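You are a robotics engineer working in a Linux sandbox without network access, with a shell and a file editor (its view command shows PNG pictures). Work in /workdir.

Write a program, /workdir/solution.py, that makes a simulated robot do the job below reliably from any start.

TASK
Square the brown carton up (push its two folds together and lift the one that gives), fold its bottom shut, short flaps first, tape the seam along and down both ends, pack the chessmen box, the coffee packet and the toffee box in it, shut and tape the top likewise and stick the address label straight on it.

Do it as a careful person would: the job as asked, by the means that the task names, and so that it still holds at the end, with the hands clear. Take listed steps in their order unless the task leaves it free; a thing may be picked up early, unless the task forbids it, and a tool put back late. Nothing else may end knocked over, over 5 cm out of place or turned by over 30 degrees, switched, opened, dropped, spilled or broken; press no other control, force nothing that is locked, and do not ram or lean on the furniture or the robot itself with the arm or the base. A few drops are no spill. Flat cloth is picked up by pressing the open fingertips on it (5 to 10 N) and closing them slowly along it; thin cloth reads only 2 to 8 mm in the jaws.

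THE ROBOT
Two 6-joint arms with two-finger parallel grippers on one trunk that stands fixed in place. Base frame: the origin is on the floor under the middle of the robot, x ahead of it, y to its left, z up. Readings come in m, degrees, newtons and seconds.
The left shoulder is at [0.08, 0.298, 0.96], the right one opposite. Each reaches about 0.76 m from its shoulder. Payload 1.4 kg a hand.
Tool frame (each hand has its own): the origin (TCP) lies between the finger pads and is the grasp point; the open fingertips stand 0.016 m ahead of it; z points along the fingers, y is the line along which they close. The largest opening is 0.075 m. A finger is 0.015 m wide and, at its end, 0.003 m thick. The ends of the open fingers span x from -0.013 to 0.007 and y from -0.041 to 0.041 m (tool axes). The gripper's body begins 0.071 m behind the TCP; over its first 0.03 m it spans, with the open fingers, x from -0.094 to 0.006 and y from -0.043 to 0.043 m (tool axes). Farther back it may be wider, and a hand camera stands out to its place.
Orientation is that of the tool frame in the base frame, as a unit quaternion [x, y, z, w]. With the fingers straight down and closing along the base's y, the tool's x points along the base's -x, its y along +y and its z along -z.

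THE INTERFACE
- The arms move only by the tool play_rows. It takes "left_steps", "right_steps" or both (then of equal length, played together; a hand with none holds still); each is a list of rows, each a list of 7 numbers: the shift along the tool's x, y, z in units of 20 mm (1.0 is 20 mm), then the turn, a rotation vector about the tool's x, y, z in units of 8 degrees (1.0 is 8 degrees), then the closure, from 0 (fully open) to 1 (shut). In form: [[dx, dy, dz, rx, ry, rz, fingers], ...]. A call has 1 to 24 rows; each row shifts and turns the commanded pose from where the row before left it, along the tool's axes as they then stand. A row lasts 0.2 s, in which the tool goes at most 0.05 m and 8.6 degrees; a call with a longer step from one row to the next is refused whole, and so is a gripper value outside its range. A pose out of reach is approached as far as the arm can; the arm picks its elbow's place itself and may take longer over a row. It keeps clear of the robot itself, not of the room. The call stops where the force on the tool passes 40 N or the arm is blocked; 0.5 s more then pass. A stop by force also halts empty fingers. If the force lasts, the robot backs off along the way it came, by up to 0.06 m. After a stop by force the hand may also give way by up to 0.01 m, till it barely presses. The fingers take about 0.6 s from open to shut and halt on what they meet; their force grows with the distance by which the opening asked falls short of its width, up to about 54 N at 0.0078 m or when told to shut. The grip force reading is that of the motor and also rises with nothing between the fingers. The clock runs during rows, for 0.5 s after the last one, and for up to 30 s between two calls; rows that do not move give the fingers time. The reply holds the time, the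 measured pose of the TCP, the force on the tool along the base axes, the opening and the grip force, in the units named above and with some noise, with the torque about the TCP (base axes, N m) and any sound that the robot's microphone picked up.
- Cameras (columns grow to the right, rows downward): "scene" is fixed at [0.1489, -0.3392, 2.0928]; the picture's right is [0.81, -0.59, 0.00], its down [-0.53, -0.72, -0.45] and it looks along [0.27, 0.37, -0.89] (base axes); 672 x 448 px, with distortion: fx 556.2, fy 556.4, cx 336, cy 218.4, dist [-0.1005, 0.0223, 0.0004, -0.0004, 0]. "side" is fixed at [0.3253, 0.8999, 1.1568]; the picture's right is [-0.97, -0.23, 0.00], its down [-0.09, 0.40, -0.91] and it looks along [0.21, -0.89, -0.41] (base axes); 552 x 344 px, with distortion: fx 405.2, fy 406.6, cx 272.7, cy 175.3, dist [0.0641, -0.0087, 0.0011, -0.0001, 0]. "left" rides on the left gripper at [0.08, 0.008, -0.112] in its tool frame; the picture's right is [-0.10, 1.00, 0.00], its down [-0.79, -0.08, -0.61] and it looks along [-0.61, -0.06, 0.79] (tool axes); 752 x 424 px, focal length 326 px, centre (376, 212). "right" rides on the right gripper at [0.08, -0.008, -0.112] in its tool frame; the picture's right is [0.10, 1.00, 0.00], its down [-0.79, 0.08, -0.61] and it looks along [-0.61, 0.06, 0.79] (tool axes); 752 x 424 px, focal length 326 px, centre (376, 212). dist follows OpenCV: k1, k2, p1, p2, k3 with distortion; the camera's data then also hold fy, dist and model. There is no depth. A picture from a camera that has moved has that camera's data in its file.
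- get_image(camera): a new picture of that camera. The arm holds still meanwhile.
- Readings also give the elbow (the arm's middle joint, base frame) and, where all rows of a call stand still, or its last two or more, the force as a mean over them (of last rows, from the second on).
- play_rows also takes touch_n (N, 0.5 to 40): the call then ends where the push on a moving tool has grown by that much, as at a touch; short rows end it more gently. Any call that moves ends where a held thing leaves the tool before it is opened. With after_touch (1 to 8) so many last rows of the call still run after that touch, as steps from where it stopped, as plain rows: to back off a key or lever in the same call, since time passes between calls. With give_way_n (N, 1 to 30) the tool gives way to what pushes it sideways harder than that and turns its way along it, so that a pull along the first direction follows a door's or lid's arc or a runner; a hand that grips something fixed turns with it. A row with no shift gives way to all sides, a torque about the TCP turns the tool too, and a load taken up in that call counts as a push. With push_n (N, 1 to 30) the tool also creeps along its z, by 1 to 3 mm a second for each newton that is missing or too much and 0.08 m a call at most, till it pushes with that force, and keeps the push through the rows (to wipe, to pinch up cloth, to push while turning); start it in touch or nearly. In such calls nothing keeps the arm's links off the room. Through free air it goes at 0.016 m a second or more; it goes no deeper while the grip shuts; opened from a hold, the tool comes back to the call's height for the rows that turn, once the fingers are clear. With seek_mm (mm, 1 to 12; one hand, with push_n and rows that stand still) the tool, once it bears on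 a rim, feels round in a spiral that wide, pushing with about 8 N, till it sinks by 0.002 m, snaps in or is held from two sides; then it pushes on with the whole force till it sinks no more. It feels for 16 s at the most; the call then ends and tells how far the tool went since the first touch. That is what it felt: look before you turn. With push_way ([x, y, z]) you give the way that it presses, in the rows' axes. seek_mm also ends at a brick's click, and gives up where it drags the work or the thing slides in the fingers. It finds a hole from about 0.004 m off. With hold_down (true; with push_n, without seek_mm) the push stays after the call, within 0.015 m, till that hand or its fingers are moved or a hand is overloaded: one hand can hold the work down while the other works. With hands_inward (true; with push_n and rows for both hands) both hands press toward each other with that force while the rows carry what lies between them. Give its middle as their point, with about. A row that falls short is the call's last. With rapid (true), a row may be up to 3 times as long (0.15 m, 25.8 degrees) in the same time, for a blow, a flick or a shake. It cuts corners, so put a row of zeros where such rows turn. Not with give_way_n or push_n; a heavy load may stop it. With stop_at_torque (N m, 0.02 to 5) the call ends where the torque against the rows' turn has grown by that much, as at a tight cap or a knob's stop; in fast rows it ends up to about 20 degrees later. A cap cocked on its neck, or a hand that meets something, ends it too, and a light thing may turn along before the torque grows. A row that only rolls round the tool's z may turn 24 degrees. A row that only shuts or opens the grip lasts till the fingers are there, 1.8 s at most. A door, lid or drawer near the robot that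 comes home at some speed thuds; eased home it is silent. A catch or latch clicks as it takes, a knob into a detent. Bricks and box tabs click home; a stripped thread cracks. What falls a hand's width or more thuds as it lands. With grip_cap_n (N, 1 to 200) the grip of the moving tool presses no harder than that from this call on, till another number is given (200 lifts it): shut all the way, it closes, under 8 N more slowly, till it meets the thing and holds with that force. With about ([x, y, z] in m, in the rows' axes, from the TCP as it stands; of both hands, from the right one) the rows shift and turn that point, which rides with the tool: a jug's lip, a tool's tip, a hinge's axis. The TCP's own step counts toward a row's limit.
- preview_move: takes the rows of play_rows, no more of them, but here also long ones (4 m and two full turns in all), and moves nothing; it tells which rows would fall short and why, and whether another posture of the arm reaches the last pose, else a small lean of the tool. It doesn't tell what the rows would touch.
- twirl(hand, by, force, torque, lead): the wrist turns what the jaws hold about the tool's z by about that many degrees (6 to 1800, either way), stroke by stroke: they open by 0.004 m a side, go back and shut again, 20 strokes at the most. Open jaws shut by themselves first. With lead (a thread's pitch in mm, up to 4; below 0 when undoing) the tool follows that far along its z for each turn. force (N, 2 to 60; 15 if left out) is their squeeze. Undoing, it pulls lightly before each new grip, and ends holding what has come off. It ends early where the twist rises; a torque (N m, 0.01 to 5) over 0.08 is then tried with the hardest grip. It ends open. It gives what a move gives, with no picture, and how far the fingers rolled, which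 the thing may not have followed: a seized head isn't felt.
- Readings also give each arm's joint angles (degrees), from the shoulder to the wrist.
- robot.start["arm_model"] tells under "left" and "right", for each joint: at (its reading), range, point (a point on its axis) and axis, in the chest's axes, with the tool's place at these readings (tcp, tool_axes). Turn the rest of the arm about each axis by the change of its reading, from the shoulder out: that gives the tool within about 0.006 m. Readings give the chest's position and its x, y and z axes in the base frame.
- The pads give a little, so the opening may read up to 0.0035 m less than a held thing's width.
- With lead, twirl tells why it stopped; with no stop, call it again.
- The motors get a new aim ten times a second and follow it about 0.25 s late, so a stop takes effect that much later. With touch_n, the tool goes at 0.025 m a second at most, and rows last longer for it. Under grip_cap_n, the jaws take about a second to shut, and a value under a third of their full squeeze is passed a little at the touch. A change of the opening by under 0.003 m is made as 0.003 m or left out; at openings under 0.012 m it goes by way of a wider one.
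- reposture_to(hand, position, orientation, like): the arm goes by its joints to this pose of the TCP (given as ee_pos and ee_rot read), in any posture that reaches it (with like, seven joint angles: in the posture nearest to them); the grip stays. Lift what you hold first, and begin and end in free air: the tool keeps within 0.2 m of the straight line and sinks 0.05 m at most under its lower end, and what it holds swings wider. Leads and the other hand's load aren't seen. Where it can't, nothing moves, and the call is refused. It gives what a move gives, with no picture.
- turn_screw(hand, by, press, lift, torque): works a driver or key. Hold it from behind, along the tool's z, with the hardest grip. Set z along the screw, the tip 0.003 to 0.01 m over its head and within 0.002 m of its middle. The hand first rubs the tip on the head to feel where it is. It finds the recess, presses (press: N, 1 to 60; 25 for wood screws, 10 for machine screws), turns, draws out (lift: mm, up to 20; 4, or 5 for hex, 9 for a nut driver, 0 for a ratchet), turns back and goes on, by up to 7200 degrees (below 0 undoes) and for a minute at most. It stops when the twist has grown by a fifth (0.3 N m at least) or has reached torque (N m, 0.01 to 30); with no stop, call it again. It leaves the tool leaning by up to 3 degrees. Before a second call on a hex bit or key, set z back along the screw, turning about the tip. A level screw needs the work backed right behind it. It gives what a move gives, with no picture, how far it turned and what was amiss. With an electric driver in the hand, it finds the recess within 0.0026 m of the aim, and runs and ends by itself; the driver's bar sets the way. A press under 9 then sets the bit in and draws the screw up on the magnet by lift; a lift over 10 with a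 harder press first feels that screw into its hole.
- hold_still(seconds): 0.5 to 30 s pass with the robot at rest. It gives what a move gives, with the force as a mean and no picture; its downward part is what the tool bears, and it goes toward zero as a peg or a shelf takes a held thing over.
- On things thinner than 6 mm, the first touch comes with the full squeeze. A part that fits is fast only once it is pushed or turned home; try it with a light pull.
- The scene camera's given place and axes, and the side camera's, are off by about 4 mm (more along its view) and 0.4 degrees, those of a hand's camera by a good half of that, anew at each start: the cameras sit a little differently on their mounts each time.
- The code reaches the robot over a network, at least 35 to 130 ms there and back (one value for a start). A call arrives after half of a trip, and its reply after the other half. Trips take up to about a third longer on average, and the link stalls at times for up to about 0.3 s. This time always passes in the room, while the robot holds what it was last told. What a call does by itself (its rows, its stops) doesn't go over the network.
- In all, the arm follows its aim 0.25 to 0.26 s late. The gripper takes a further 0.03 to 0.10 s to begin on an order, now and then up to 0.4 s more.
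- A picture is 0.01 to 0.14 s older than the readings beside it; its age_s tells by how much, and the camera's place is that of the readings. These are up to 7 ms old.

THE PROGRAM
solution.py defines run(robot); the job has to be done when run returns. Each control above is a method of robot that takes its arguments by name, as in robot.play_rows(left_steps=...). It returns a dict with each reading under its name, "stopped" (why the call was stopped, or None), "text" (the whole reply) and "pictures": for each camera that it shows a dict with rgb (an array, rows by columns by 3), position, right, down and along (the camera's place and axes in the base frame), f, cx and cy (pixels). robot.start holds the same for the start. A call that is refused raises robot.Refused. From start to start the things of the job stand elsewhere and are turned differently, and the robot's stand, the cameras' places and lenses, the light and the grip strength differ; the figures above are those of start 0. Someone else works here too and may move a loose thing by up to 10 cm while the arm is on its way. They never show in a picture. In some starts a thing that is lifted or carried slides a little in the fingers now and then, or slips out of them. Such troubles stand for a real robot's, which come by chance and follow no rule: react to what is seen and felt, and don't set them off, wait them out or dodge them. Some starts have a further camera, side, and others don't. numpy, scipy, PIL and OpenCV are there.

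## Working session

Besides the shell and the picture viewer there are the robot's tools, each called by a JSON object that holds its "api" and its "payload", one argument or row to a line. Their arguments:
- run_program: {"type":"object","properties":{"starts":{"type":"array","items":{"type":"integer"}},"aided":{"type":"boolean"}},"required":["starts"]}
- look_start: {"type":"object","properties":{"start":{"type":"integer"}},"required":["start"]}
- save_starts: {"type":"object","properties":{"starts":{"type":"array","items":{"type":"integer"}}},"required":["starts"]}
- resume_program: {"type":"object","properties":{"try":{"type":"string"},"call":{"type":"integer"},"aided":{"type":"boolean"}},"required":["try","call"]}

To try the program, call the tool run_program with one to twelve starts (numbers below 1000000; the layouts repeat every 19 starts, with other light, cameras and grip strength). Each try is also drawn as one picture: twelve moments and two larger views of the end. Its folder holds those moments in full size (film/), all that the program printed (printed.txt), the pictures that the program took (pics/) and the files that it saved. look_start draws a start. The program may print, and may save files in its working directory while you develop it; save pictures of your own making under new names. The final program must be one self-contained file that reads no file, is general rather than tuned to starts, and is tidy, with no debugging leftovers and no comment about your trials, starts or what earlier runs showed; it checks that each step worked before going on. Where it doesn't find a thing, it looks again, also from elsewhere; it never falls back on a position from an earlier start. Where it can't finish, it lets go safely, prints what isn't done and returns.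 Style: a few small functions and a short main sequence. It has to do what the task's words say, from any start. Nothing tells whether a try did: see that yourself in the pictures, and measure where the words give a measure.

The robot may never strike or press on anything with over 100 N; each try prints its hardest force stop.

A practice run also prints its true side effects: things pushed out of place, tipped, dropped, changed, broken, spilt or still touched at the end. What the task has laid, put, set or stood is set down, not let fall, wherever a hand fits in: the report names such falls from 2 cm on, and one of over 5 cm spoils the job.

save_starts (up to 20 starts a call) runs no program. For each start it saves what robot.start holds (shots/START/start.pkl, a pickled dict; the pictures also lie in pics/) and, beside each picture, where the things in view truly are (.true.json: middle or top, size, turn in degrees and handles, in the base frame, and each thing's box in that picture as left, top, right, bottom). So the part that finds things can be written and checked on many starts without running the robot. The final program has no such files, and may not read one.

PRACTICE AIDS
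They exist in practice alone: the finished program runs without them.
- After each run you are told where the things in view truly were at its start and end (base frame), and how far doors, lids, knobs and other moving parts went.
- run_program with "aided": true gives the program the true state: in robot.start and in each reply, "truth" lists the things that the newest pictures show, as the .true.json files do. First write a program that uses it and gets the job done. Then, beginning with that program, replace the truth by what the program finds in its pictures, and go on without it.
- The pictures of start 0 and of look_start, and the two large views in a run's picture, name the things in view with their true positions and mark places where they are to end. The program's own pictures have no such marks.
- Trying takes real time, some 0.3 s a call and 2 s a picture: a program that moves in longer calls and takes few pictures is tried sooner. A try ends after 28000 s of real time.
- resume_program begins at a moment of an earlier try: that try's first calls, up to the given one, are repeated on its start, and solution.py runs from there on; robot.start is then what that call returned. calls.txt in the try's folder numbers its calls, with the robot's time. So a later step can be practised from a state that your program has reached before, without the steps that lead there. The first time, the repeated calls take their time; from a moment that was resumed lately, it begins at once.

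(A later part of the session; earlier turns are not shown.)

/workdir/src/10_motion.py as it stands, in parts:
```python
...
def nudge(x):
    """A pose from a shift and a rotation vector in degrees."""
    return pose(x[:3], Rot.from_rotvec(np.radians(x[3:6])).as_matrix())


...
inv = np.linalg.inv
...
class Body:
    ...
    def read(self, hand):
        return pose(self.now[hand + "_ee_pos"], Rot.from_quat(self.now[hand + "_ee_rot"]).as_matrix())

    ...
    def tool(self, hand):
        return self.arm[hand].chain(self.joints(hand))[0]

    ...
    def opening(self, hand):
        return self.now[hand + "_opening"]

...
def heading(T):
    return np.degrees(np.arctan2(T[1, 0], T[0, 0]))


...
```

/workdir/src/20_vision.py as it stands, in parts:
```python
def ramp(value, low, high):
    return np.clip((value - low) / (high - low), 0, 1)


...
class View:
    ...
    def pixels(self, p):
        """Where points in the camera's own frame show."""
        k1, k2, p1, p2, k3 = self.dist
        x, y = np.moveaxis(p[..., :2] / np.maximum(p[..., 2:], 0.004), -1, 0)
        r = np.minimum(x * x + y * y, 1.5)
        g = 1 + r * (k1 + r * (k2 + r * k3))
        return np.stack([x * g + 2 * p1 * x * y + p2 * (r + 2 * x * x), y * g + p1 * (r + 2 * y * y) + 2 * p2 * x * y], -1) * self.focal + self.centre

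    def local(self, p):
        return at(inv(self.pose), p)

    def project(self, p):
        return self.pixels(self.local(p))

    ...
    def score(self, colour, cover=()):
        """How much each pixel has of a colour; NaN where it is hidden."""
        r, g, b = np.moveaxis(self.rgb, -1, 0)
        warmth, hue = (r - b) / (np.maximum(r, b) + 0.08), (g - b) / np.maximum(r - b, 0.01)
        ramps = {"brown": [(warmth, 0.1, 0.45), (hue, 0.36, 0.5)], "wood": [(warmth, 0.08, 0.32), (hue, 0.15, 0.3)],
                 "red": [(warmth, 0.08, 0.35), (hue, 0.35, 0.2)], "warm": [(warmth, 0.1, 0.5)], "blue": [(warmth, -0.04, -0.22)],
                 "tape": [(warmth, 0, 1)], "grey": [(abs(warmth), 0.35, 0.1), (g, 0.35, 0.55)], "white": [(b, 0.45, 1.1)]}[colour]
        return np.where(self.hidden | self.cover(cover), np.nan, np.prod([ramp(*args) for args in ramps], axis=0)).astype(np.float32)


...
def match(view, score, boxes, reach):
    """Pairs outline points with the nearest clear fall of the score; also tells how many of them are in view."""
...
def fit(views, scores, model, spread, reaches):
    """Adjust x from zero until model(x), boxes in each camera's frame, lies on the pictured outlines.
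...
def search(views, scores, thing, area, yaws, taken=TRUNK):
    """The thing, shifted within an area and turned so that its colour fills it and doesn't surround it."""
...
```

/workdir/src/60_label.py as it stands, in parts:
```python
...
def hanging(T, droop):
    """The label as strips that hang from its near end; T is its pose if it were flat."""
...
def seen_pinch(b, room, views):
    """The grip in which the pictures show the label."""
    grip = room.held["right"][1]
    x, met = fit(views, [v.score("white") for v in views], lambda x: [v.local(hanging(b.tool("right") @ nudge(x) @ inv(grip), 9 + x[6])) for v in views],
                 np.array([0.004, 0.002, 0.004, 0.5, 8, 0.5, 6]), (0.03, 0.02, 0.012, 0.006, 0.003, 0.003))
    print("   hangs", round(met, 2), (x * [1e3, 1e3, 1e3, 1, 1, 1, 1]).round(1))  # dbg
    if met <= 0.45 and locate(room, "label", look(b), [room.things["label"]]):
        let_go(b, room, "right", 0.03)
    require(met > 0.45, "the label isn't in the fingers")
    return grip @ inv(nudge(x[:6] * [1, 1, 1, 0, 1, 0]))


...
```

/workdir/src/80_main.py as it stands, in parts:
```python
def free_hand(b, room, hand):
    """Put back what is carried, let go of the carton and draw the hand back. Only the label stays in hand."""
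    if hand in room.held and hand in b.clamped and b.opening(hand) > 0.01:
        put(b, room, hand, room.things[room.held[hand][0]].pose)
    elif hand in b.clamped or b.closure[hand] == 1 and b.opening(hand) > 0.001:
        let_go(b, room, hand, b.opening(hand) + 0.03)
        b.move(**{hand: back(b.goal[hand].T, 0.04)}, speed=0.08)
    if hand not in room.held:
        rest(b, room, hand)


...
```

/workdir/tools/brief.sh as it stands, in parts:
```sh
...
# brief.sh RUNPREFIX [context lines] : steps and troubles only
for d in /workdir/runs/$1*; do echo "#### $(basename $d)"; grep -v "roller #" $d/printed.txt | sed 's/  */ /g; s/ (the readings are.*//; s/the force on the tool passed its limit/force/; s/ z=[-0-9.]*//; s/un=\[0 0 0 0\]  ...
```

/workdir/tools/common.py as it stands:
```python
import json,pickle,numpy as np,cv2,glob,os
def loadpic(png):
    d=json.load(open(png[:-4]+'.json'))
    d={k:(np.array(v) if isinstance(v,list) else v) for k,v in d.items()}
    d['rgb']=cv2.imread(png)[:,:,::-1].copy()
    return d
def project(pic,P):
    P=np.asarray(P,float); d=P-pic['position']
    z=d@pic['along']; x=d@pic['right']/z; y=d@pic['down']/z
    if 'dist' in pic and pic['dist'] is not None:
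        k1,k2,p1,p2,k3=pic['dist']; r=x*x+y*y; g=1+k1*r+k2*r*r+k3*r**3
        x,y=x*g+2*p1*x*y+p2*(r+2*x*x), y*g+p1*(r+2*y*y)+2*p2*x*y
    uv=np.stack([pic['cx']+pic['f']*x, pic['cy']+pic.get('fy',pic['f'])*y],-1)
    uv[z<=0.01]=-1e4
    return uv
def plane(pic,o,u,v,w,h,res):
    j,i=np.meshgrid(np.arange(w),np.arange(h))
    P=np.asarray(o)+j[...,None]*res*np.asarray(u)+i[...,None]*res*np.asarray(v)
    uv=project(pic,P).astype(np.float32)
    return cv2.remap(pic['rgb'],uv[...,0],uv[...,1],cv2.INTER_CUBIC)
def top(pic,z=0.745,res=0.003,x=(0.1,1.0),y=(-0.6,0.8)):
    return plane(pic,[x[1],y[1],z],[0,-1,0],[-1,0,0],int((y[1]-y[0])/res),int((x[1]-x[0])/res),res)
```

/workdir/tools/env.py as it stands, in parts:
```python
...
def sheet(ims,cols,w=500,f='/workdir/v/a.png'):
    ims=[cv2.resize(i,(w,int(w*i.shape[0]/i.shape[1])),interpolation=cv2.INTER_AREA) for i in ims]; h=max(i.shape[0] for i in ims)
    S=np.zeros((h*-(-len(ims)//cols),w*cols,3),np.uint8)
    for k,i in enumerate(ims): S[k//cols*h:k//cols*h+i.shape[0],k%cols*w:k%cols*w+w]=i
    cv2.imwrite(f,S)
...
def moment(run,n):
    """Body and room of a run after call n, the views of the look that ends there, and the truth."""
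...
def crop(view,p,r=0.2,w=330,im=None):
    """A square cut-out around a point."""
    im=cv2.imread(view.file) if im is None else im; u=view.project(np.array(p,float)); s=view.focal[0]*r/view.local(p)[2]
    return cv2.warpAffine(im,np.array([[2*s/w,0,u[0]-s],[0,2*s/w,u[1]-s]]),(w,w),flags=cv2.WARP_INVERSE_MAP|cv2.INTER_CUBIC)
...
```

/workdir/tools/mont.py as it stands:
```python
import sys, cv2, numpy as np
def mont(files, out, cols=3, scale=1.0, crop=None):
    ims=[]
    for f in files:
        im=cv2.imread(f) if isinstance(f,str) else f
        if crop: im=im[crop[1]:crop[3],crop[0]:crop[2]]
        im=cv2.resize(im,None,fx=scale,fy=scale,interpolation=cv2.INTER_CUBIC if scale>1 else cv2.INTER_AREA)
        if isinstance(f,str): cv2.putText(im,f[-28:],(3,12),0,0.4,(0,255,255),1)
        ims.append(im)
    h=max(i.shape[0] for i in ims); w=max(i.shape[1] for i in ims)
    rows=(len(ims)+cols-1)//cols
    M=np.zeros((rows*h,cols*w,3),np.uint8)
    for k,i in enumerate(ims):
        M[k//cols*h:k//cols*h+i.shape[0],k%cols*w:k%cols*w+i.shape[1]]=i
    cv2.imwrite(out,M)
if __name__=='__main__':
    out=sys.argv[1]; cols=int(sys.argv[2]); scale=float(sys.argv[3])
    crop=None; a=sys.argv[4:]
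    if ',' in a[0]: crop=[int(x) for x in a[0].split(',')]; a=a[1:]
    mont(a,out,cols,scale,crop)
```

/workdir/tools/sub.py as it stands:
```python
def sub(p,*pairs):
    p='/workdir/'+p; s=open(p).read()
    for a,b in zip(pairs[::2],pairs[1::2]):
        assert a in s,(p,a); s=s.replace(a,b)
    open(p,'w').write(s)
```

```bash
cd /workdir && python3 - <<'E'
exec(open('tools/sub.py').read())
sub('src/80_main.py','if hand in room.held and hand in b.clamped and b.opening(hand) > 0.01:','if hand in room.held and b.clamped.get(hand):')
E
cat > /tmp/h.py <<'E'
exec(open('/workdir/tools/env.py').read())
import re
ims=[]
for run in ('088_start113','088_start107','088_start102','088_start95'):
    t=open(f'/workdir/runs/{run}/printed.txt').read(); n=int(re.search(r'hangs.*\n.*see #(\d+)',t)[1])
    b,room,V,T=moment(run,n); grip=room.held['right'][1]
    for v in V:
        if v.camera in('right',): continue
        B=hanging(b.tool('right')@inv(grip),9); im=cv2.imread(v.file)
        sc=v.score('white'); s=np.uint8(np.nan_to_num(sc,nan=0.3)*255); s=cv2.cvtColor(s,cv2.COLOR_GRAY2BGR); s[np.isnan(sc)]=(90,0,0)
        for box in B: cv2.polylines(s,[cv2.convexHull(np.int32(v.project(box).round()))],True,(0,0,255),1)
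        if v.camera!='side': ims+=[crop(v,B.mean((0,1)),0.11,300,im),crop(v,B.mean((0,1)),0.11,300,s)]
    print(run,[v.camera for v in V])
sheet(ims,4,300)
E
python3 /tmp/h.py
```

```text
088_start113 ['scene', 'right', 'left', 'side']
088_start107 ['scene', 'right', 'left', 'side']
088_start102 ['scene', 'right', 'left', 'side']
088_start95 ['scene', 'right', 'left', 'side']
```

View /workdir/v/a.png

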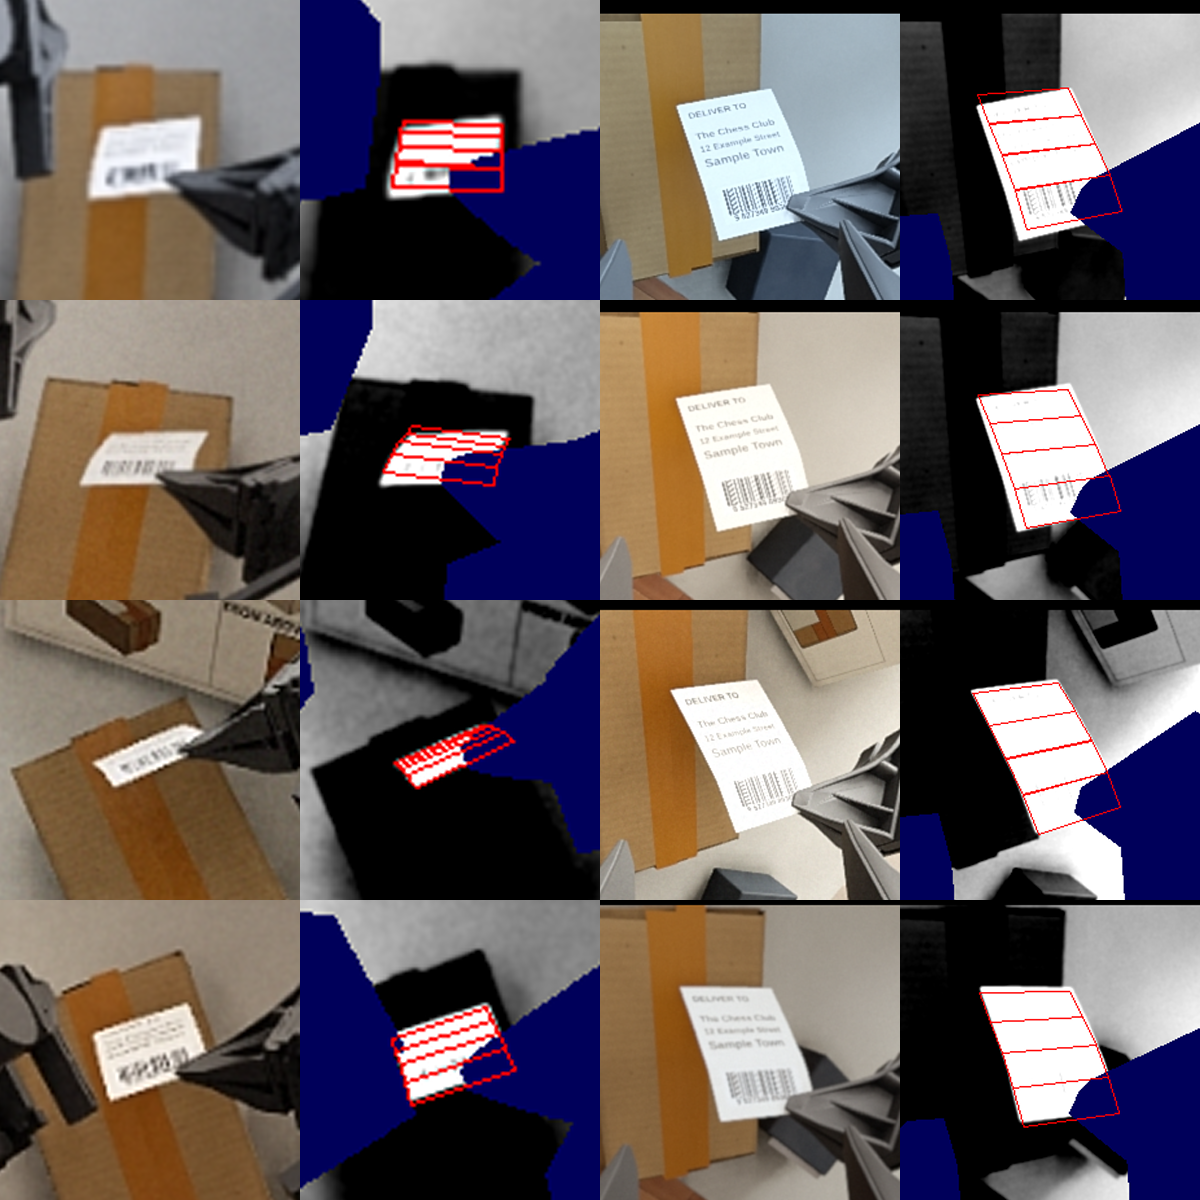

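```bash
cd /workdir && cat > /tmp/h2.py <<'E'
exec(open('/workdir/tools/env.py').read())
import re
for d in sorted(glob.glob('/workdir/runs/088_*')):
    run=os.path.basename(d)
    t=open(f'{d}/printed.txt').read(); m=re.search(r'hangs (.*)\n.*see #(\d+)',t); n=int(m[2])
    b,room,V,T=moment(run,n); grip=room.held['right'][1]
    print(run[4:],'was',m[1],'off',re.search(r'label off (.*)',t)[1])
    for cams,hi,spread,starts in ((('scene','left','side'),1.1,[0.004, 0.002, 0.004, 0.5, 8, 0.5, 6],(0,)),(('scene','left'),1.1,[0.004, 0.002, 0.004, 0.5, 8, 0.5, 6],(0,)),(('scene','left'),1.5,[0.006, 0.003, 0.006, 1, 12, 1, 6],(0,)),(('scene','left','side'),1.5,[0.006, 0.003, 0.006, 1, 12, 1, 6],(0,))):
        views=[v for v in V if v.camera in cams]
        S=[np.where(v.hidden,np.nan,ramp(v.rgb[...,2],0.45,hi)).astype(np.float32) for v in views]
        model=lambda x:[v.local(hanging(b.tool("right") @ nudge(x) @ inv(grip), 9 + x[6])) for v in views]
        x,met=fit(views,S,model,np.array(spread),(0.03, 0.02, 0.012, 0.006, 0.003, 0.003))
        per=[match(v,s,bx,0.003) for v,s,bx in zip(views,S,model(x))]
        print('   ',len(views),hi,round(met,2),(x * [1e3, 1e3, 1e3, 1, 1, 1, 1]).round(1),[f'{len(p[0][0])}/{p[1]}' for p in per])
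E
python3 /tmp/h2.py | sed 's/  */ /g'
```

```text
start100 was 0.86 [-2.1 -0.2 1.1 0.1 -2.4 -0.1 -0.6] off [0.003 0.367]
 3 1.1 0.86 [-2.1 -0.2 1.1 0.1 -2.4 -0.1 -0.6] ['12/12', '64/64', '12/26']
 2 1.1 1.0 [-1.9 -0. 1.1 0.1 -2.5 -0.1 -0.6] ['12/12', '64/64']
 2 1.5 1.0 [-3.2 -0.5 1.1 0.1 -2.2 -0.2 -0.2] ['12/12', '64/64']
 3 1.5 1.0 [-3. -0.1 1.2 0.1 -2.3 -0.2 -0.1] ['12/12', '64/64', '26/26']
start102 was 0.69 [-0.3 -0.5 1.7 0.1 -0. -0.1 -1.4] off [0.008 0.834]
 3 1.1 0.69 [-0.3 -0.5 1.7 0.1 -0. -0.1 -1.4] ['11/9', '61/79', '5/23']
 2 1.1 0.81 [-0.2 -0.4 1.9 0.1 -0.2 -0.1 -1.2] ['11/9', '61/79']
 2 1.5 1.05 [-0.5 0.2 1.5 0.2 0. -0.4 -0.8] ['11/9', '79/77']
 3 1.5 0.99 [-0.5 0. 1.5 0.3 -0. -0.5 -0.8] ['11/9', '79/78', '18/23']
start103 was 0.98 [ 0. 0.3 0. 0.1 -0.5 -0.1 -0.6] off [0.002 0.429]
 3 1.1 0.98 [ 0. 0.3 0. 0.1 -0.5 -0.1 -0.6] ['18/17', '66/65', '30/34']
 2 1.1 1.01 [ 0.1 0.2 0.1 0.1 -0.5 -0.1 -0.6] ['18/17', '66/65']
 2 1.5 1.01 [-0.6 0. 0.2 0. -0.1 -0.1 -0.3] ['18/18', '66/65']
 3 1.5 1.03 [-0.1 0.9 0.3 0. -0.2 -0.1 -0.1] ['18/17', '66/65', '35/34']
start104 was 0.79 [ 3.6 -0.2 -0.3 0.1 -0.2 -0.1 -0.8] off [0.003 0.231]
 3 1.1 0.79 [ 3.6 -0.2 -0.3 0.1 -0.2 -0.1 -0.8] ['0/0', '64/68', '12/28']
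 2 1.1 0.94 [ 3.8 0. -0.4 0.1 -0.3 -0.1 -0.8] ['0/0', '64/68']
 2 1.5 1.0 [ 3.4 0.3 -0.3 0. -0.4 -0.1 -0.1] ['0/0', '67/67']
 3 1.5 0.99 [ 2.7 -0.7 -0.4 0.1 -0.3 -0.3 -0.3] ['0/0', '67/67', '26/27']
start105 was 0.86 [-1.9 0.7 4.1 0. -2.1 -0.1 -0.9] off [0.001 0.063]
 3 1.1 0.86 [-1.9 0.7 4.1 0. -2.1 -0.1 -0.9] ['10/10', '66/66', '0/12']
 2 1.1 1.0 [-1.8 0.8 4.2 0.1 -2.1 -0.1 -0.9] ['10/10', '66/66']
 2 1.5 1.0 [-2.4 1.4 4.2 0.1 -2.1 -0.2 0.1] ['10/10', '66/66']
 3 1.5 1.0 [-2.4 1.4 4.2 0.1 -2.1 -0.2 0.1] ['10/10', '66/66', '12/12']
start106 was 0.93 [-2.2 -0.6 -1.8 0.1 -0.9 -0.1 -1.4] off [0.001 0.545]
 3 1.1 0.93 [-2.2 -0.6 -1.8 0.1 -0.9 -0.1 -1.4] ['13/11', '62/65', '29/37']
 2 1.1 1.0 [-1.5 -0. -1.9 0. -1.1 -0.1 -1.4] ['13/11', '63/65']
 2 1.5 1.03 [-2.4 0.2 -2.2 0.2 -1. -0.4 -0.6] ['13/11', '64/64']
 3 1.5 1.04 [-1.9 0.3 -2.1 0.1 -1. -0.3 -0.7] ['13/11', '64/64', '38/37']
start107 was 0.48 [ 5. -1. 4.2 0.1 -0.8 -0.1 -2.6] off [0.007 0.804]
 3 1.1 0.48 [ 5. -1. 4.2 0.1 -0.8 -0.1 -2.6] ['6/15', '48/69', '4/40']
 2 1.1 0.65 [ 5. -0.8 4.2 0.1 -0.6 -0.1 -2.5] ['6/15', '48/69']
 2 1.5 0.64 [ 4.8 -1.1 4.1 0.1 -1.1 -0.1 -1.9] ['7/15', '47/69']
 3 1.5 0.62 [ 4.5 -1.1 4.2 0.1 -0.9 -0.2 -2.1] ['7/15', '49/69', '22/42']
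start108 was 0.83 [ 0.7 -0.8 -2.1 0.1 -0.3 -0.1 -1.3] off [0.002 0.635]
 3 1.1 0.83 [ 0.7 -0.8 -2.1 0.1 -0.3 -0.1 -1.3] ['12/10', '59/66', '13/24']
 2 1.1 0.92 [ 0.9 -0.2 -2. 0.1 -0.4 -0.1 -1.2] ['13/12', '59/66']
 2 1.5 1.04 [ 0.1 -0.4 -2.2 -0. -0.3 -0.1 -0.5] ['11/10', '67/66']
 3 1.5 0.92 [ 0.1 -0.5 -2.2 0. -0.4 -0.2 -0.5] ['11/10', '67/66', '13/23']
start109 was 0.86 [ 3.1 0.8 -5.6 0.1 -0. -0.1 0.1] off [0.003 0.132]
 3 1.1 0.86 [ 3.1 0.8 -5.6 0.1 -0. -0.1 0.1] ['19/19', '77/75', '10/29']
 2 1.1 1.02 [ 3.2 0.9 -5.5 0.1 -0.1 -0.1 0.1] ['19/19', '77/75']
 2 1.5 1.02 [ 2.7 1.4 -5.5 -0. -0.1 -0.1 0.9] ['19/19', '77/75']
 3 1.5 0.96 [ 2.3 0.8 -5.6 0.1 -0.1 -0.1 0.8] ['19/19', '77/75', '22/29']
start112 was 0.77 [ 1. -0.5 -2. 0. -0. -0.1 -1.2] off [0.006 0.241]
 3 1.1 0.77 [ 1. -0.5 -2. 0. -0. -0.1 -1.2] ['15/13', '54/62', '0/15']
 2 1.1 0.89 [ 1.1 -0.6 -2. 0.1 -0. -0.1 -1.2] ['15/13', '53/63']
 2 1.5 1.03 [ 0.7 -0.2 -2.2 0.3 -0.3 -0.3 -0.4] ['15/12', '62/62']
 3 1.5 1.02 [ 0.6 -0.2 -2.3 0.4 -0.3 -0.3 -0.4] ['15/12', '62/62', '15/15']
start113 was 0.46 [ 1.7 -0.3 -0.7 0. 5.4 -0. -0.2] off [0.004 4.665]
 3 1.1 0.46 [ 1.7 -0.3 -0.7 0. 5.4 -0. -0.2] ['9/10', '38/70', '6/31']
 2 1.1 0.56 [ 1.3 -0.2 -0.8 0. 5.7 -0. -0.1] ['8/9', '35/70']
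 2 1.5 0.66 [-0.3 -0.3 -2.7 0.1 5.2 -0.1 -0.1] ['9/9', '43/68']
 3 1.5 0.75 [ 7.5 -3. 1.3 0.4 -0.3 -0.3 -2.7] ['9/10', '49/71', '24/33']
start95 was 0.95 [-0.5 0. 2.7 0. -1.2 -0.1 -1.3] off [0.001 0.126]
 3 1.1 0.95 [-0.5 0. 2.7 0. -1.2 -0.1 -1.3] ['10/10', '65/65', '33/39']
 2 1.1 1.0 [ 0.2 0.5 2.7 0. -1.4 -0.1 -1.3] ['10/10', '65/65']
 2 1.5 1.0 [ 0.1 1.2 2.8 -0.1 -1.7 -0.1 -0.3] ['10/10', '65/65']
 3 1.5 1.0 [-0.5 0.9 2.8 0. -1.5 -0.2 -0.3] ['10/10', '65/65', '39/39']
```

```bash
cd /workdir && cat > /tmp/h2.py <<'E'
exec(open('/workdir/tools/env.py').read())
import re
ims=[]
for run in ('088_start107','088_start113','088_start104','088_start109'):
    d='/workdir/runs/'+run
    t=open(f'{d}/printed.txt').read(); m=re.search(r'hangs (.*)\n.*see #(\d+)',t); n=int(m[2])
    b,room,V,T=moment(run,n); grip=room.held['right'][1]
    L=T['address label']; P=b.tool('right')@inv(grip); print(run[4:],'was',m[1],'true',L['centre'],L['yaw'],L.get('tilt'),'model',hanging(P,9).mean((0,1)).round(3),round(heading(P)-90))
    for spread in ([0.006, 0.003, 0.006, 1, 12, 1, 6],[0.006, 0.004, 0.006, 4, 12, 4, 10],[0.01, 0.01, 0.01, 10, 15, 10, 15]):
        views=[v for v in V if v.camera !='right']
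        S=[np.where(v.hidden,np.nan,ramp(v.rgb[...,2],0.45,1.5)).astype(np.float32) for v in views]
        model=lambda x:[v.local(hanging(b.tool("right") @ nudge(x) @ inv(grip), 9 + x[6])) for v in views]
        x,met=fit(views,S,model,np.array(spread),(0.03, 0.02, 0.012, 0.008,0.006, 0.003, 0.003))
        per=[match(v,s,bx,0.003) for v,s,bx in zip(views,S,model(x))]
        Q=b.tool("right") @ nudge(x) @ inv(grip)
        print('   ',round(met,2),(x * [1e3, 1e3, 1e3, 1, 1, 1, 1]).round(1),[f'{len(p[0][0])}/{p[1]}' for p in per],'in label axes',Rot.from_matrix((inv(P)@Q)[:3,:3]).as_rotvec(degrees=True).round(1))
    for v,bx in zip(views,model(x)):
        im=cv2.imread(v.file)
        for box in bx: cv2.polylines(im,[cv2.convexHull(np.int32(v.pixels(box).round()))],True,(0,0,255),1)
        if run[-3:] in('107','113'): ims.append(crop(v,P[:3,3],0.1,300,im))
sheet(ims,3,300)
E
python3 /tmp/h2.py | sed 's/  */ /g'
```

```text
start107 was 0.48 [ 5. -1. 4.2 0.1 -0.8 -0.1 -2.6] true [0.436, 0.108, 0.924] -36.0 52 model [0.435 0.112 0.93 ] -42
 0.62 [ 4.5 -1.5 4.1 0.2 -1. -0.2 -2.1] ['7/15', '49/69', '22/42'] in label axes [-0.3 -0. -1. ]
 0.98 [ 1.4 0.2 3.4 6.1 -0.2 -6.9 -0.2] ['17/17', '69/68', '36/42'] in label axes [-9.2 -1.4 -0.2]
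 0.98 [ 0.9 0.1 3.7 6.6 -0. -8.3 0.6] ['17/17', '70/68', '38/42'] in label axes [-10.4 -2.1 -0. ]
start113 was 0.46 [ 1.7 -0.3 -0.7 0. 5.4 -0. -0.2] true [0.441, 0.106, 0.928] -35.0 52 model [0.443 0.111 0.929] -41
 0.77 [ 7.4 -3.1 1.3 0.4 -0.3 -0.3 -2.4] ['10/10', '49/71', '26/33'] in label axes [-0.5 0. -0.3]
 0.98 [ 6.9 2.6 1. 5.8 -0. -7.1 0.5] ['10/10', '72/70', '33/37'] in label axes [-9. -1.7 -0. ]
 0.97 [ 7.4 3.5 1.1 5.9 0.1 -8.6 1.6] ['10/10', '72/71', '31/36'] in label axes [-10. -2.8 0.1]
start104 was 0.79 [ 3.6 -0.2 -0.3 0.1 -0.2 -0.1 -0.8] true [0.442, 0.105, 0.929] -42.0 51 model [0.441 0.106 0.93 ] -42
 1.0 [ 2.7 -0.8 -0.5 0.1 -0.2 -0.2 -0.3] ['1/0', '68/68', '26/27'] in label axes [-0.2 -0.1 -0.2]
 1.02 [ 2.5 -0.9 -0.3 -0.3 -0.2 -1.2 0.7] ['1/0', '68/66', '26/27'] in label axes [-0.5 -1.1 -0.2]
 1.02 [ 2.2 -2.2 -0.3 -1.9 -0.1 -2.9 2.4] ['1/0', '68/67', '26/27'] in label axes [-0.4 -3.4 -0.1]
start109 was 0.86 [ 3.1 0.8 -5.6 0.1 -0. -0.1 0.1] true [0.434, 0.117, 0.924] -40.0 45 model [0.437 0.123 0.924] -41
 0.97 [ 2.5 1. -5.5 0.1 -0.1 -0.1 0.8] ['19/19', '77/75', '23/29'] in label axes [-0.1 -0.1 -0.1]
 0.96 [ 2.2 0.8 -5.6 -0. 0. -0.7 1.2] ['19/19', '77/75', '22/29'] in label axes [-0.3 -0.6 0. ]
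 0.97 [ 2.4 1. -5.5 -0.3 -0. -1.1 1.7] ['19/19', '77/75', '23/29'] in label axes [-0.3 -1.1 -0. ]
```

View /workdir/v/a.png

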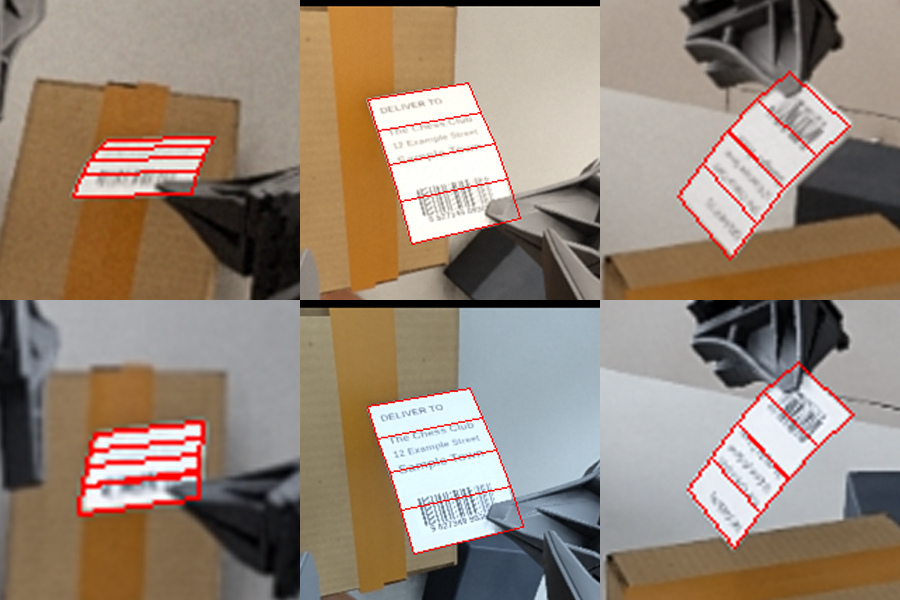

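```bash
cd /workdir && python3 - <<'E'
exec(open('tools/sub.py').read())
sub('src/20_vision.py','''"white": [(b, 0.45, 1.1)]}''','''"white": [(b, 0.45, 1.1)], "bright": [(b, 0.45, 1.5)]}''')
sub('src/60_label.py','''    x, met = fit(views, [v.score("white") for v in views], lambda''','''    x, met = fit(views, [v.score("bright") for v in views], lambda''','np.array([0.004, 0.002, 0.004, 0.5, 8, 0.5, 6]), (0.03, 0.02, 0.012, 0.006, 0.003, 0.003))','np.array([0.006, 0.004, 0.006, 4, 12, 4, 10]), (0.03, 0.02, 0.012, 0.008, 0.006, 0.003, 0.003))')
E
for s in 109 112; do sed -n '/== 12 /,/hangs/p' runs/088_start$s/printed.txt | sed 's/  */ /g; s/z=1.00 a=.. un=.* ov=\[[ 0-9]*\]//' | cut -c1-150; done
```

```text
== 12 stick the label on #601 t=1019 cpu=83
 see #606 carton met=0.85/1 [0.407 0.124 0.794] yaw=48.7  err=[ 1 -1 3] 0.5 a-2
push feeder 0.02 (1.0, 0.25) [ 15. 10. -55.]
 pushed #613 [0.406 0.125 0.792] yaw=48.2  | r [ 1 -6 0] 2d F=[-18 -3 6] o=0.0 
 inside ches [ -98 -136 -30] y29 t0
push feeder 0.02 (0.95, 0.09) [ 5. 10. -40.]
 pushed #627 [0.406 0.125 0.792] yaw=48.2  | r [ 5 -8 -1] 3d F=[-17 -4 5] o=0.0 
 inside ches [ -98 -136 -30] y29 t0
push feeder 0.02 (1.0, 0.08) [ 5. 30. -55.]
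 pushed #641 [0.406 0.125 0.792] yaw=48.2  | r [58 -7 -7] 14d F=[ 4 -2 -3] o=0.0 
 inside ches [ -98 -136 -30] y29 t0
push feeder 0.02 (1.0, 0.08) [ 5. 30. -55.]
 pushed #655 [0.406 0.125 0.792] yaw=48.2  | r [58 -9 -6] 13d F=[-2 0 0] o=0.0 
 inside ches [ -98 -136 -30] y29 t0
push feeder 0.02 (1.0, 0.08) [ 5. 30. -55.]
 pushed #669 [0.406 0.125 0.792] yaw=48.2  | r [58 -8 -6] 13d F=[-2 1 1] o=0.0 
 inside ches [ -98 -136 -30] y29 t0
push feeder 0.02 (1.0, 0.08) [ 5. 20. -55.]
 pushed #683 [0.406 0.125 0.792] yaw=48.2  | r [ 7 -5 -1] 3d F=[-16 -5 8] o=0.0 
 inside ches [ -98 -136 -30] y29 t0
push feeder 0.02 (1.0, 0.08) [ 5. 30. -85.]
 pushed #698 [0.406 0.125 0.792] yaw=48.2  | r [ 5 -4 1] 2d F=[-13 -7 7] o=0.0 
 inside ches [ -98 -136 -30] y29 t0
push feeder 0.015 (1.0, 0.08) [ 5. 30. -85.]
 pushed #713 [0.406 0.125 0.792] yaw=48.2  | r [ 9 -3 0] 2d F=[-15 -6 6] o=0.0 
 inside ches [ -98 -136 -30] y29 t0
Trouble: there is no room to stick the label on
 at address/ready_label/require #720 [74.8, 75.1] snap
 see #725 carton met=0.86/1 [0.407 0.124 0.794] yaw=49.3  err=[ 1 -1 3] 1.1 a-1
push feeder 0.009 (1.0, 0.08) [ 5. 30. -85.]
 pushed #732 [0.406 0.125 0.792] yaw=48.2  | r [13 -2 -1] 3d F=[ -7 -10 4] o=0.0 
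 inside ches [ -98 -136 -30] y29 t0
push feeder 0.005 (1.0, 0.08) [ 5. 30. -85.]
 pushed #746 [0.406 0.125 0.792] yaw=48.2  | r [15 0 -1] 4d F=[ -7 -11 3] o=0.0 
 inside ches [ -98 -136 -30] y29 t0
label 60 38 32 -90
 under #759 [0.406 0.125 0.792] yaw=48.2  | r [1 2 0] 0d F=[ 1 0 -1] o=43.8 
 pinched #760 [0.406 0.125 0.792] yaw=48.2  | r [3 2 4] 1d F=[ 1 -1 0] o=0.3 
 sight (0.98, -0.4)
 hangs 0.86 [ 3.1 0.8 -5.6 0.1 -0. -0.1 0.1]
== 12 stick the label on #571 t=987 cpu=75
 see #576 carton met=0.90/1 [0.417 0.138 0.794] yaw=46.7  err=[-5 1 3] -0.3 a-1
push feeder 0.02 (1.0, 0.08) [ 5. 30. -40.]
 pushed #583 [0.422 0.136 0.792] yaw=47.0  | r [ 3 -9 -5] 3d F=[-12 3 0] o=0.0 
 inside
push feeder 0.02 (1.0, 0.08) [ 5. 30. -55.]
 pushed #597 [0.422 0.136 0.792] yaw=47.0  | r [ 5 -9 -4] 3d F=[-13 2 0] o=0.0 
 inside
push feeder 0.02 (1.0, 0.08) [ 5. 30. -70.]
 pushed #612 [0.422 0.136 0.792] yaw=47.0  | r [ 5 -6 -1] 3d F=[-18 0 5] o=0.0 
 inside
push feeder 0.014 (1.0, 0.08) [ 5. 30. -70.]
 pushed #628 [0.422 0.136 0.792] yaw=47.0  | r [ 8 -7 0] 2d F=[-17 -1 5] o=0.0 
 inside
push feeder 0.008 (1.0, 0.08) [ 5. 30. -85.]
 pushed #644 [0.422 0.136 0.792] yaw=47.0  | r [10 -5 1] 3d F=[-14 -1 6] o=0.0 
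 inside
Trouble: there is no room to stick the label on
 at address/ready_label/require #652 [74.8, 75.1] snap
 see #657 carton met=0.88/1 [0.417 0.139 0.794] yaw=47.4  err=[-5 2 3] 0.4 a-1
Trouble: there is no room to stick the label on
 at address/ready_label/require #657 [74.8, 75.1] snap
 see #662 carton met=0.90/1 [0.417 0.138 0.794] yaw=47.4  err=[-5 2 3] 0.4 a-1
push feeder 0.004 (1.0, 0.08) [ 5. 30. -85.]
 pushed #670 [0.422 0.136 0.792] yaw=47.0  | r [12 -4 1] 3d F=[-16 -1 4] o=0.0 
 inside
 see #684 carton met=0.83/1 [0.415 0.137 0.794] yaw=46.5  err=[-7 1 3] -0.5 a0
 dragged #685 [0.425 0.127 0.792] yaw=35.5  | l [ 2 1 -5] 1d F=[-10 2 6] o=0.0 | r [ 0 -7 -7] 2d F=[ 9 -1 12] o=0.0 
 see #690 carton met=0.79/5 [0.42 0.128 0.794] yaw=35.8  err=[-6 1 3] 0.3 a-1
label 65 38 40 -90
 under #701 [0.426 0.127 0.792] yaw=35.4  | r [1 0 1] 0d F=[-1 0 -2] o=44.0 
 pinched #702 [0.426 0.127 0.792] yaw=35.4  | r [3 0 4] 1d F=[-1 -1 2] o=0.3 
 sight (1.0, -0.4)
 hangs 0.77 [ 1. -0.5 -2. 0. -0. -0.1 -1.2]
```

```bash
cd /workdir && cat src/35_square.py; for s in 102 103 108; do sed -n '/== 3 /,/== 4 /p' runs/088_start$s/printed.txt | sed 's/  */ /g; s/ z=[-0-9.]*//; s/un=.* ov=\[[- 0-9]*\]//' | cut -c1-170 | head -32; done
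```

```text
OUTER = (0, -0.0375, TIP)


def left_fold(flat):
    """The frame on the table at the middle of the lying carton's left fold, with y to the left."""
    return flat.wall(0) @ pose((-LONG / 2, -CARD, 0), aim(Y, -Z))


def at_folds(flat, angle, shift=0.0, force=0.0, away=0.0, height=0.0, catch=0.003):
    """The left and the right fingertip on the folds when the carton has opened to this angle; catch raises the right one."""
    F, a, y = left_fold(flat), np.radians(angle), -shift * ramp(angle, min(flat.angle + 28, 80), 100)
    across = np.array([0, LONG + WIDE * np.cos(a), -WIDE * np.sin(a)])
    left = tip((0, y + 0.002 + away, 0.01 * ramp(angle, 14, 36) + height), turn(X, -32) @ DOWN, (0, -0.003, TIP))
    right = tip((0, y - away, height + catch - 0.0065 * ramp(angle, 12, 50)) - across, turn(X, 30) @ DOWN, OUTER)
    push = force * F[:3, :3] @ unit(across)
    return Step(F @ left, -push - 3 * Z * (force > 0 and angle < 14)), Step(F @ right, push, OUTER)


def on_top(tube, angle, force=0.0, roll=1.0):
    """The right fingertip on the lying tube's upper wall, which it shears to this angle."""
    a, R = np.radians(angle), leaning(45 * ramp(roll, 0.2, 1), 32 + 18 * roll, 12 - 17 * ramp(roll, 0, 0.5))
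    T = tip((0, 0.065 - LONG - WIDE * np.cos(a), WIDE * np.sin(a) + 2 * CARD), R, (0.007, 0.0375, TIP))
    return Step(left_fold(tube) @ T, -force * Z, (0, 0.0375, TIP))


def squared(flat, shift):
    return Carton(left_fold(flat) @ pose((0, -shift - LONG / 2, WIDE / 2 + CARD), LYING))


def squaring_place(room, skip=()):
    """Where the flat carton should lie, how far it goes to the right while it opens, and the space that all this takes."""
    flat, options = room.things["carton"], []
    goals = [flat.pose] + [T @ pose(flat.pose[2, 3] * Z, LYING) for T in grid(range(36, 51, 2), range(2, 35, 2), range(-10, 31, 8))]
    for shift in (0.03, 0.08, 0.12, 0.16, 0.2):
        tube = squared(flat, shift)
        left, right = zip(at_folds(flat, flat.angle, away=0.012), at_folds(flat, 100, shift))
        ways = dict(left=[s.T for s in left], right=[s.T for s in (*right, *(on_top(tube, a, 0, ramp(a, 102, 135)) for a in (100, 112, 124, 135)))] + scoop(tube))
        for T in goals:
            D = T @ inv(flat.pose)
            options.append(({h: D @ w for h, w in ways.items()}, 0.3 * effort(T, flat.pose) + 0.45 * (T is not flat.pose) + 1.5 * abs(shift - 0.08), (T, shift)))

    def space(T, shift):
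        fingers = at(T, [block((-0.24, 0.24), (0, 0.02), (-0.03, 0.03))])
        return Thing(np.eye(4), [flat.moved(blend(flat.pose, T, s)).solid() for s in (0.25, 0.5, 0.75, 1)] + [squared(flat.moved(T), shift).solid(), fingers])

    least = min(0.005, room.spare(flat, ("carton", *skip), 0.07) - 0.004)
    T, shift = require(room.choose(options, ("carton", "fingers", *skip), 0.075, lambda option: room.spare(space(*option), ("carton", *skip), 0.07) > least),
                       "there is no room to square the carton")
    return T, shift, space(T, shift)


def level_fingertip(b, flat, height):
    """Touch the table with the right fingertip and raise it to this height on the fold; returns the catch for that."""
    folds, rise = partial(at_folds, flat, flat.angle), WIDE * np.sin(np.radians(flat.angle))
    b.pair([folds(away=0.012, height=0.02), folds(away=0.01, height=-0.001, catch=-0.003 - rise)], speed=0.05, rest=1)
    wanted, catch = at(b.tool("right"), OUTER)[2] + height + rise, 0.0
    for away in (0.01, 0.008, 0.005):
        b.pair([folds(away=away, height=-0.001, catch=catch)], speed=0.04)
        catch += wanted - at(b.tool("right"), OUTER)[2]
    return catch - 0.001


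def open_up(b, room, shift):
    """Push the flat carton's folds together and lift the right one, which gives."""
    def push(*stages, speed=0.07):
        b.pair([at_folds(flat, max(angle, flat.angle), shift, force if angle >= flat.angle else min(force, 4), catch=catch) for angle, force in stages], speed=speed)
        check(b, room, stages[-1])
        return np.linalg.norm(at(b.tool("left"), (0, -0.003, TIP)) - at(b.tool("right"), OUTER))

    b.closure.update(left=1, right=0)
    flat = room.things["carton"]
    for hand, step in zip(HANDS, at_folds(flat, flat.angle, away=0.012, height=0.025)):
        room.travel(hand, step.T, rest=1)
    flat = confirm(b, room, "carton")
    flat = set_on(Carton(flat.pose, 2), flat.pose) if flat.angle < 6 else flat
    catch = level_fingertip(b, flat, room.fold_height) if flat.angle < 12 else 0.003
    b.pair([at_folds(flat, flat.angle, away=0.005 + 0.007 * (flat.angle >= 12), catch=catch)], speed=0.05)
    span = push((2, 0), (2, 6), speed=0.04)
    print("   span", round(span, 4), round(catch, 4))  # dbg
    require(span > 0.35 or flat.angle > 12, "the fingertips miss the folds")
    if push((6, 8), (7, 22)) < span - 0.06 and flat.angle < 12:
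        room.fold_height -= 0.0012
        b.pair([at_folds(flat, flat.angle, height=0.05)])
        raise Trouble("a fingertip slips off its fold")
    room.things["carton"] = squared(flat, shift)
    room.homes["carton"] = room.things["carton"].pose
    if push((12, 20), (16, 17), (20, 14), (30, 8)) > span - 0.007 and flat.angle < 12:
        room.fold_height += 0.0009
        push((20, 8), (10, 8), (2, 6), (2, 0))
        raise Trouble("the carton doesn't open")
    push((40, 6), (50, 5), (60, 5), (70, 4), (80, 4), (90, 4), (100, 4))


def overbend(b, room):
    """Shear the open tube well past square and hold it there, so that it springs back to square."""
    tube, left = room.things["carton"], b.goal["left"].T
    b.move(left=pose(-0.002 * tube.pose[:3, 0]) @ left, right=on_top(tube, 100, roll=0), speed=0.06)
    b.move(right=on_top(tube, 102, 8, 0))
    check(b, room, "on top")
    b.move(left=[back(left, 0.03), pose(-0.03 * tube.pose[:3, 0]) @ back(left, 0.07)])
    rest(b, room, "left")
    b.move(right=[on_top(tube, a, 8, (a - 102) / 33) for a in range(105, 136, 5)], speed=0.08)
    check(b, room, "over")
    b.wait(20)
    room.things["carton"] = tube
    b.move(right=[on_top(tube, a, 3) for a in range(135, 89, -5)] + [up(on_top(tube, 90).T, 0.04)], speed=0.08)


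def slide_flat(b, room):
    """Slide the flat carton to where it can be squared; returns how far it may go to the right while it opens."""
    for _ in range(4):
        T, shift, room.places["flat"] = squaring_place(room)
        if T is room.things["carton"].pose:
            return shift
        drag(b, room, "carton", T, dict(left=(-0.13, 0.006, 0), right=(0.13, 0.006, 0)), 5)
    raise Trouble("the flat carton doesn't slide into place")


def square(b, room):
    if abs(room.things["carton"].angle - 90) > 10:
        open_up(b, room, slide_flat(b, room))
        overbend(b, room)
        rest(b, room, "right")
        require(abs(find(b, room, "carton", *postures(room)).angle - 90) < 10, "the carton doesn't stay square")
== 3 square the carton #114 t=241 cpu=33
 see #119 carton met=1.01/1 [0.413 0.126 0.747] yaw=-97.3 a=3  err=[-2 4 1] -0.3 a1
 see #125 carton met=1.02/1 [0.414 0.127 0.746] yaw=-96.8 a=2  err=[-1 5 0] 0.2 a0
 (2, 6) #131 [0.415 0.118 0.746] yaw=-96.3 a=2  | l [ -3 -11 4] 3d F=[6 4 0] o=0.0 | r [ 8 17 11] 5d F=[ 4 2 -2] o=74.6 
 span 0.3419 0.0045
Trouble: the fingertips miss the folds
 at step/square/open_up/require #131 [0.0, 74.6] 
 see #139 carton met=1.00/1 [0.413 0.121 0.747] yaw=-96.6 a=3  err=[-1 4 1] -0.0 a1
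 see #139 chessm met=1.00/1 [ 0.508 -0.302 0.761] yaw=-14 err=[2 0 0] -4.8
 see #145 carton met=1.01/1 [0.413 0.121 0.746] yaw=-96.1 a=2  err=[-1 5 0] 0.4 a-0
 (2, 6) #151 [0.414 0.11 0.746] yaw=-96.2 a=2  | l [ -2 -12 4] 3d F=[-5 0 2] o=0.0 | r [ 7 16 11] 5d F=[ 4 2 -2] o=74.6 
 span 0.3415 0.007
Trouble: the fingertips miss the folds
 at step/square/open_up/require #151 [0.0, 74.6] 
 see #159 carton met=1.00/1 [0.412 0.114 0.747] yaw=-96.4 a=3  err=[-2 4 1] -0.1 a1
 see #165 carton met=1.01/1 [0.413 0.115 0.746] yaw=-95.8 a=2  err=[-1 5 0] 0.5 a-0
 (2, 6) #171 [0.413 0.104 0.746] yaw=-95.8 a=2  | l [ -2 -12 4] 3d F=[-6 -2 2] o=0.0 | r [ 7 16 12] 5d F=[-1 -1 -1] o=74.6 
 span 0.3424 0.0075
Trouble: the fingertips miss the folds
 at step/square/open_up/require #171 [0.0, 74.6] 
 see #179 carton met=1.00/1 [0.412 0.108 0.747] yaw=-96.0 a=3  err=[-2 4 1] -0.2 a1
 see #185 carton met=1.02/1 [0.412 0.108 0.746] yaw=-95.6 a=2  err=[-1 5 0] 0.2 a0
 dragged #186 [0.425 0.118 0.746] yaw=-102.2 a=2  | l [11 6 -3] 3d F=[-2 -1 2] o=0.0 | r [-4 -1 -1] 1d F=[-3 -4 5] o=0.0 
 see #191 carton met=1.02/5 [0.424 0.122 0.746] yaw=-102.3 a=2  err=[-1 4 0] -0.2 a0
 see #201 carton met=1.01/1 [0.424 0.122 0.746] yaw=-101.6 a=2  err=[-1 5 0] 0.5 a-0
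 (2, 6) #207 [0.426 0.122 0.747] yaw=-101.5 a=2  | l [ 0 -3 2] 1d F=[1 4 4] o=0.0 | r [5 7 6] 2d F=[-5 -7 1] o=74.9 
 span 0.3612 -0.0003
 (7, 22) #208 [0.427 0.122 0.753] yaw=-100.6 a=7  | l [-4 -9 2] 2d F=[-2 20 5] o=0.0 | r [ 9 10 8] 4d F=[ -3 -22 -1] o=75.1 
 (30, 8) #209 [0.427 0.128 0.781] yaw=-100.8 a=29  | l [-2 -5 3] 1d F=[ 6 9 -1] o=0.0 | r [5 3 2] 2d F=[ 0 -8 -2] o=74.9 
 (100, 4) #210 [0.426 0.131 0.824] yaw=-101.6 a=103  | l [1 3 1] 0d F=[ 6 7 -2] o=0.0 | r [ 1 7 10] 2d F=[ 2 -3 9] o=74.9 
 on top #212 [0.434 0.122 0.817] yaw=-99.8 a=100  | l [2 3 0] 1d F=[-2 0 0] o=0.0 | r [-1 0 4] 1d F=[-5 0 20] o=74.4 
 over #216 [0.431 0.134 0.796] yaw=-98.2 a=135  | r [ 1 -4 -6] 1d F=[-1 0 9] o=74.9 
== 3 square the carton #115 t=252 cpu=35
 see #120 carton met=1.01/1 [0.414 0.2 0.746] yaw=-83.1 a=2  err=[-5 1 0] -0.2 a-0
 see #126 carton met=1.03/1 [0.415 0.2 0.747] yaw=-83.0 a=2  err=[-5 1 0] -0.1 a0
 (2, 6) #132 [0.42 0.204 0.746] yaw=-82.8 a=2  | l [ 1 -1 4] 1d F=[ 2 12 8] o=0.0 | r [ 0 10 5] 3d F=[-3 -7 1] o=75.0 
 span 0.3595 0.0005
 (7, 22) #133 [0.424 0.172 0.746] yaw=-80.8 a=2  | l [ -3 -60 36] 18d F=[2 2 0] o=0.0 | r [-5 64 41] 18d F=[-6 -5 0] o=75.0 
Trouble: a fingertip slips off its fold
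 at step/square/open_up #134 [0.0, 75.0] 
 see #142 carton met=1.02/1 [0.418 0.172 0.746] yaw=-81.0 a=2  err=[-5 1 0] -0.2 a-0
 see #148 carton met=1.01/1 [0.419 0.173 0.746] yaw=-80.9 a=2  err=[-5 1 0] -0.1 a0
 dragged #149 [0.406 0.198 0.746] yaw=-83.6 a=2  | l [ 1 3 -2] 1d F=[ 1 -2 6] o=0.0 | r [-2 -1 -1] 1d F=[ 7 -1 8] o=0.0 
 see #154 carton met=1.01/5 [0.401 0.2 0.747] yaw=-83.6 a=2  err=[-5 1 0] -0.1 a0
 see #164 carton met=1.03/1 [0.401 0.199 0.747] yaw=-83.6 a=2  err=[-5 1 0] -0.1 a0
 (2, 6) #170 [0.406 0.204 0.747] yaw=-83.6 a=2  | l [1 0 4] 1d F=[ 2 12 10] o=0.0 | r [-1 10 5] 2d F=[-6 -8 1] o=75.0 
 span 0.3605 -0.0011
 (7, 22) #171 [0.407 0.204 0.754] yaw=-83.1 a=7  | l [-1 -7 5] 2d F=[-4 22 7] o=0.0 | r [-1 16 8] 4d F=[ 0 -21 0] o=75.0 
 (30, 8) #172 [0.405 0.208 0.779] yaw=-83.0 a=27  | l [-1 -4 3] 1d F=[-5 5 0] o=0.0 | r [ 0 4 -1] 1d F=[-2 -9 0] o=75.0 
 (100, 4) #173 [0.41 0.168 0.822] yaw=-85.0 a=106  | l [3 1 1] 0d F=[ 4 7 -3] o=0.0 | r [-3 7 9] 3d F=[-3 -6 8] o=75.0 
 on top #175 [0.412 0.163 0.817] yaw=-84.9 a=100  | l [0 1 0] 0d F=[ 3 2 -1] o=0.0 | r [ 7 -1 3] 3d F=[-2 -1 16] o=74.7 
 over #179 [0.401 0.176 0.796] yaw=-82.8 a=135  | r [-1 0 -6] 1d F=[ 0 -1 11] o=75.0 
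 see #186 carton met=0.94/5 [0.402 0.124 0.818] yaw=-83.3 a=93  err=[-6 -2 0] -0.4 a0
== 4 stand it up #186 t=370 cpu=42
== 3 square the carton #134 t=283 cpu=43
 see #139 carton met=1.00/1 [0.407 0.206 0.746] yaw=-84.0 a=2  err=[-4 1 -1] -0.2 a-0
 see #139 coffee met=0.95/1 [ 0.561 -0.123 0.76 ] yaw=23 err=[-8 3 0] -0.9
 see #145 carton met=1.02/1 [0.407 0.207 0.745] yaw=-83.5 a=1  err=[-3 2 -1] 0.2 a-1
Trouble: stopped in row 3 (left hand): the force on the tool passed its limit at 40 N (the readings are from after the stop); the commanded pose is now the measured one
 at step/square/open_up/push/pair/move/play #151 [0.0, 75.0] 
 see #163 carton met=1.00/1 [0.406 0.209 0.746] yaw=-83.8 a=2  err=[-4 1 0] -0.3 a-0
 see #163 coffee met=0.97/1 [ 0.561 -0.123 0.76 ] yaw=23 err=[-8 3 0] -1.1
 see #169 carton met=1.02/1 [0.407 0.21 0.745] yaw=-83.2 a=1  err=[-3 2 -1] 0.2 a-1
 (2, 6) #175 [0.409 0.216 0.746] yaw=-83.0 a=2  | l [0 0 2] 0d F=[ 2 13 8] o=0.0 | r [0 9 5] 2d F=[ 6 -2 -1] o=75.0 
 span 0.3621 0.0026
 (7, 22) #176 [0.411 0.217 0.754] yaw=-82.2 a=8  | l [-2 -6 2] 2d F=[-2 24 4] o=0.0 | r [ 1 15 9] 4d F=[ -1 -23 2] o=75.2 
 (30, 8) #177 [0.408 0.221 0.78 ] yaw=-82.3 a=28  | l [-2 -3 1] 1d F=[ 3 10 -4] o=0.0 | r [2 4 1] 2d F=[11 -2 2] o=75.0 
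 (100, 4) #178 [0.412 0.179 0.823] yaw=-83.5 a=105  | l [-1 0 1] 1d F=[ 2 7 -3] o=0.0 | r [-1 7 9] 2d F=[ 2 -3 10] o=74.8 
 on top #180 [0.42 0.177 0.818] yaw=-81.0 a=98  | l [ 0 2 -2] 1d F=[1 2 0] o=0.0 | r [-1 -3 5] 2d F=[-5 0 22] o=74.5 
 over #184 [0.414 0.192 0.797] yaw=-78.4 a=135  | r [-1 -1 -5] 1d F=[-1 -1 10] o=75.0 
 see #191 carton met=0.88/5 [0.42 0.143 0.818] yaw=-78.4 a=92  err=[-3 0 0] 0.1 a-0
== 4 stand it up #191 t=373 cpu=48
```

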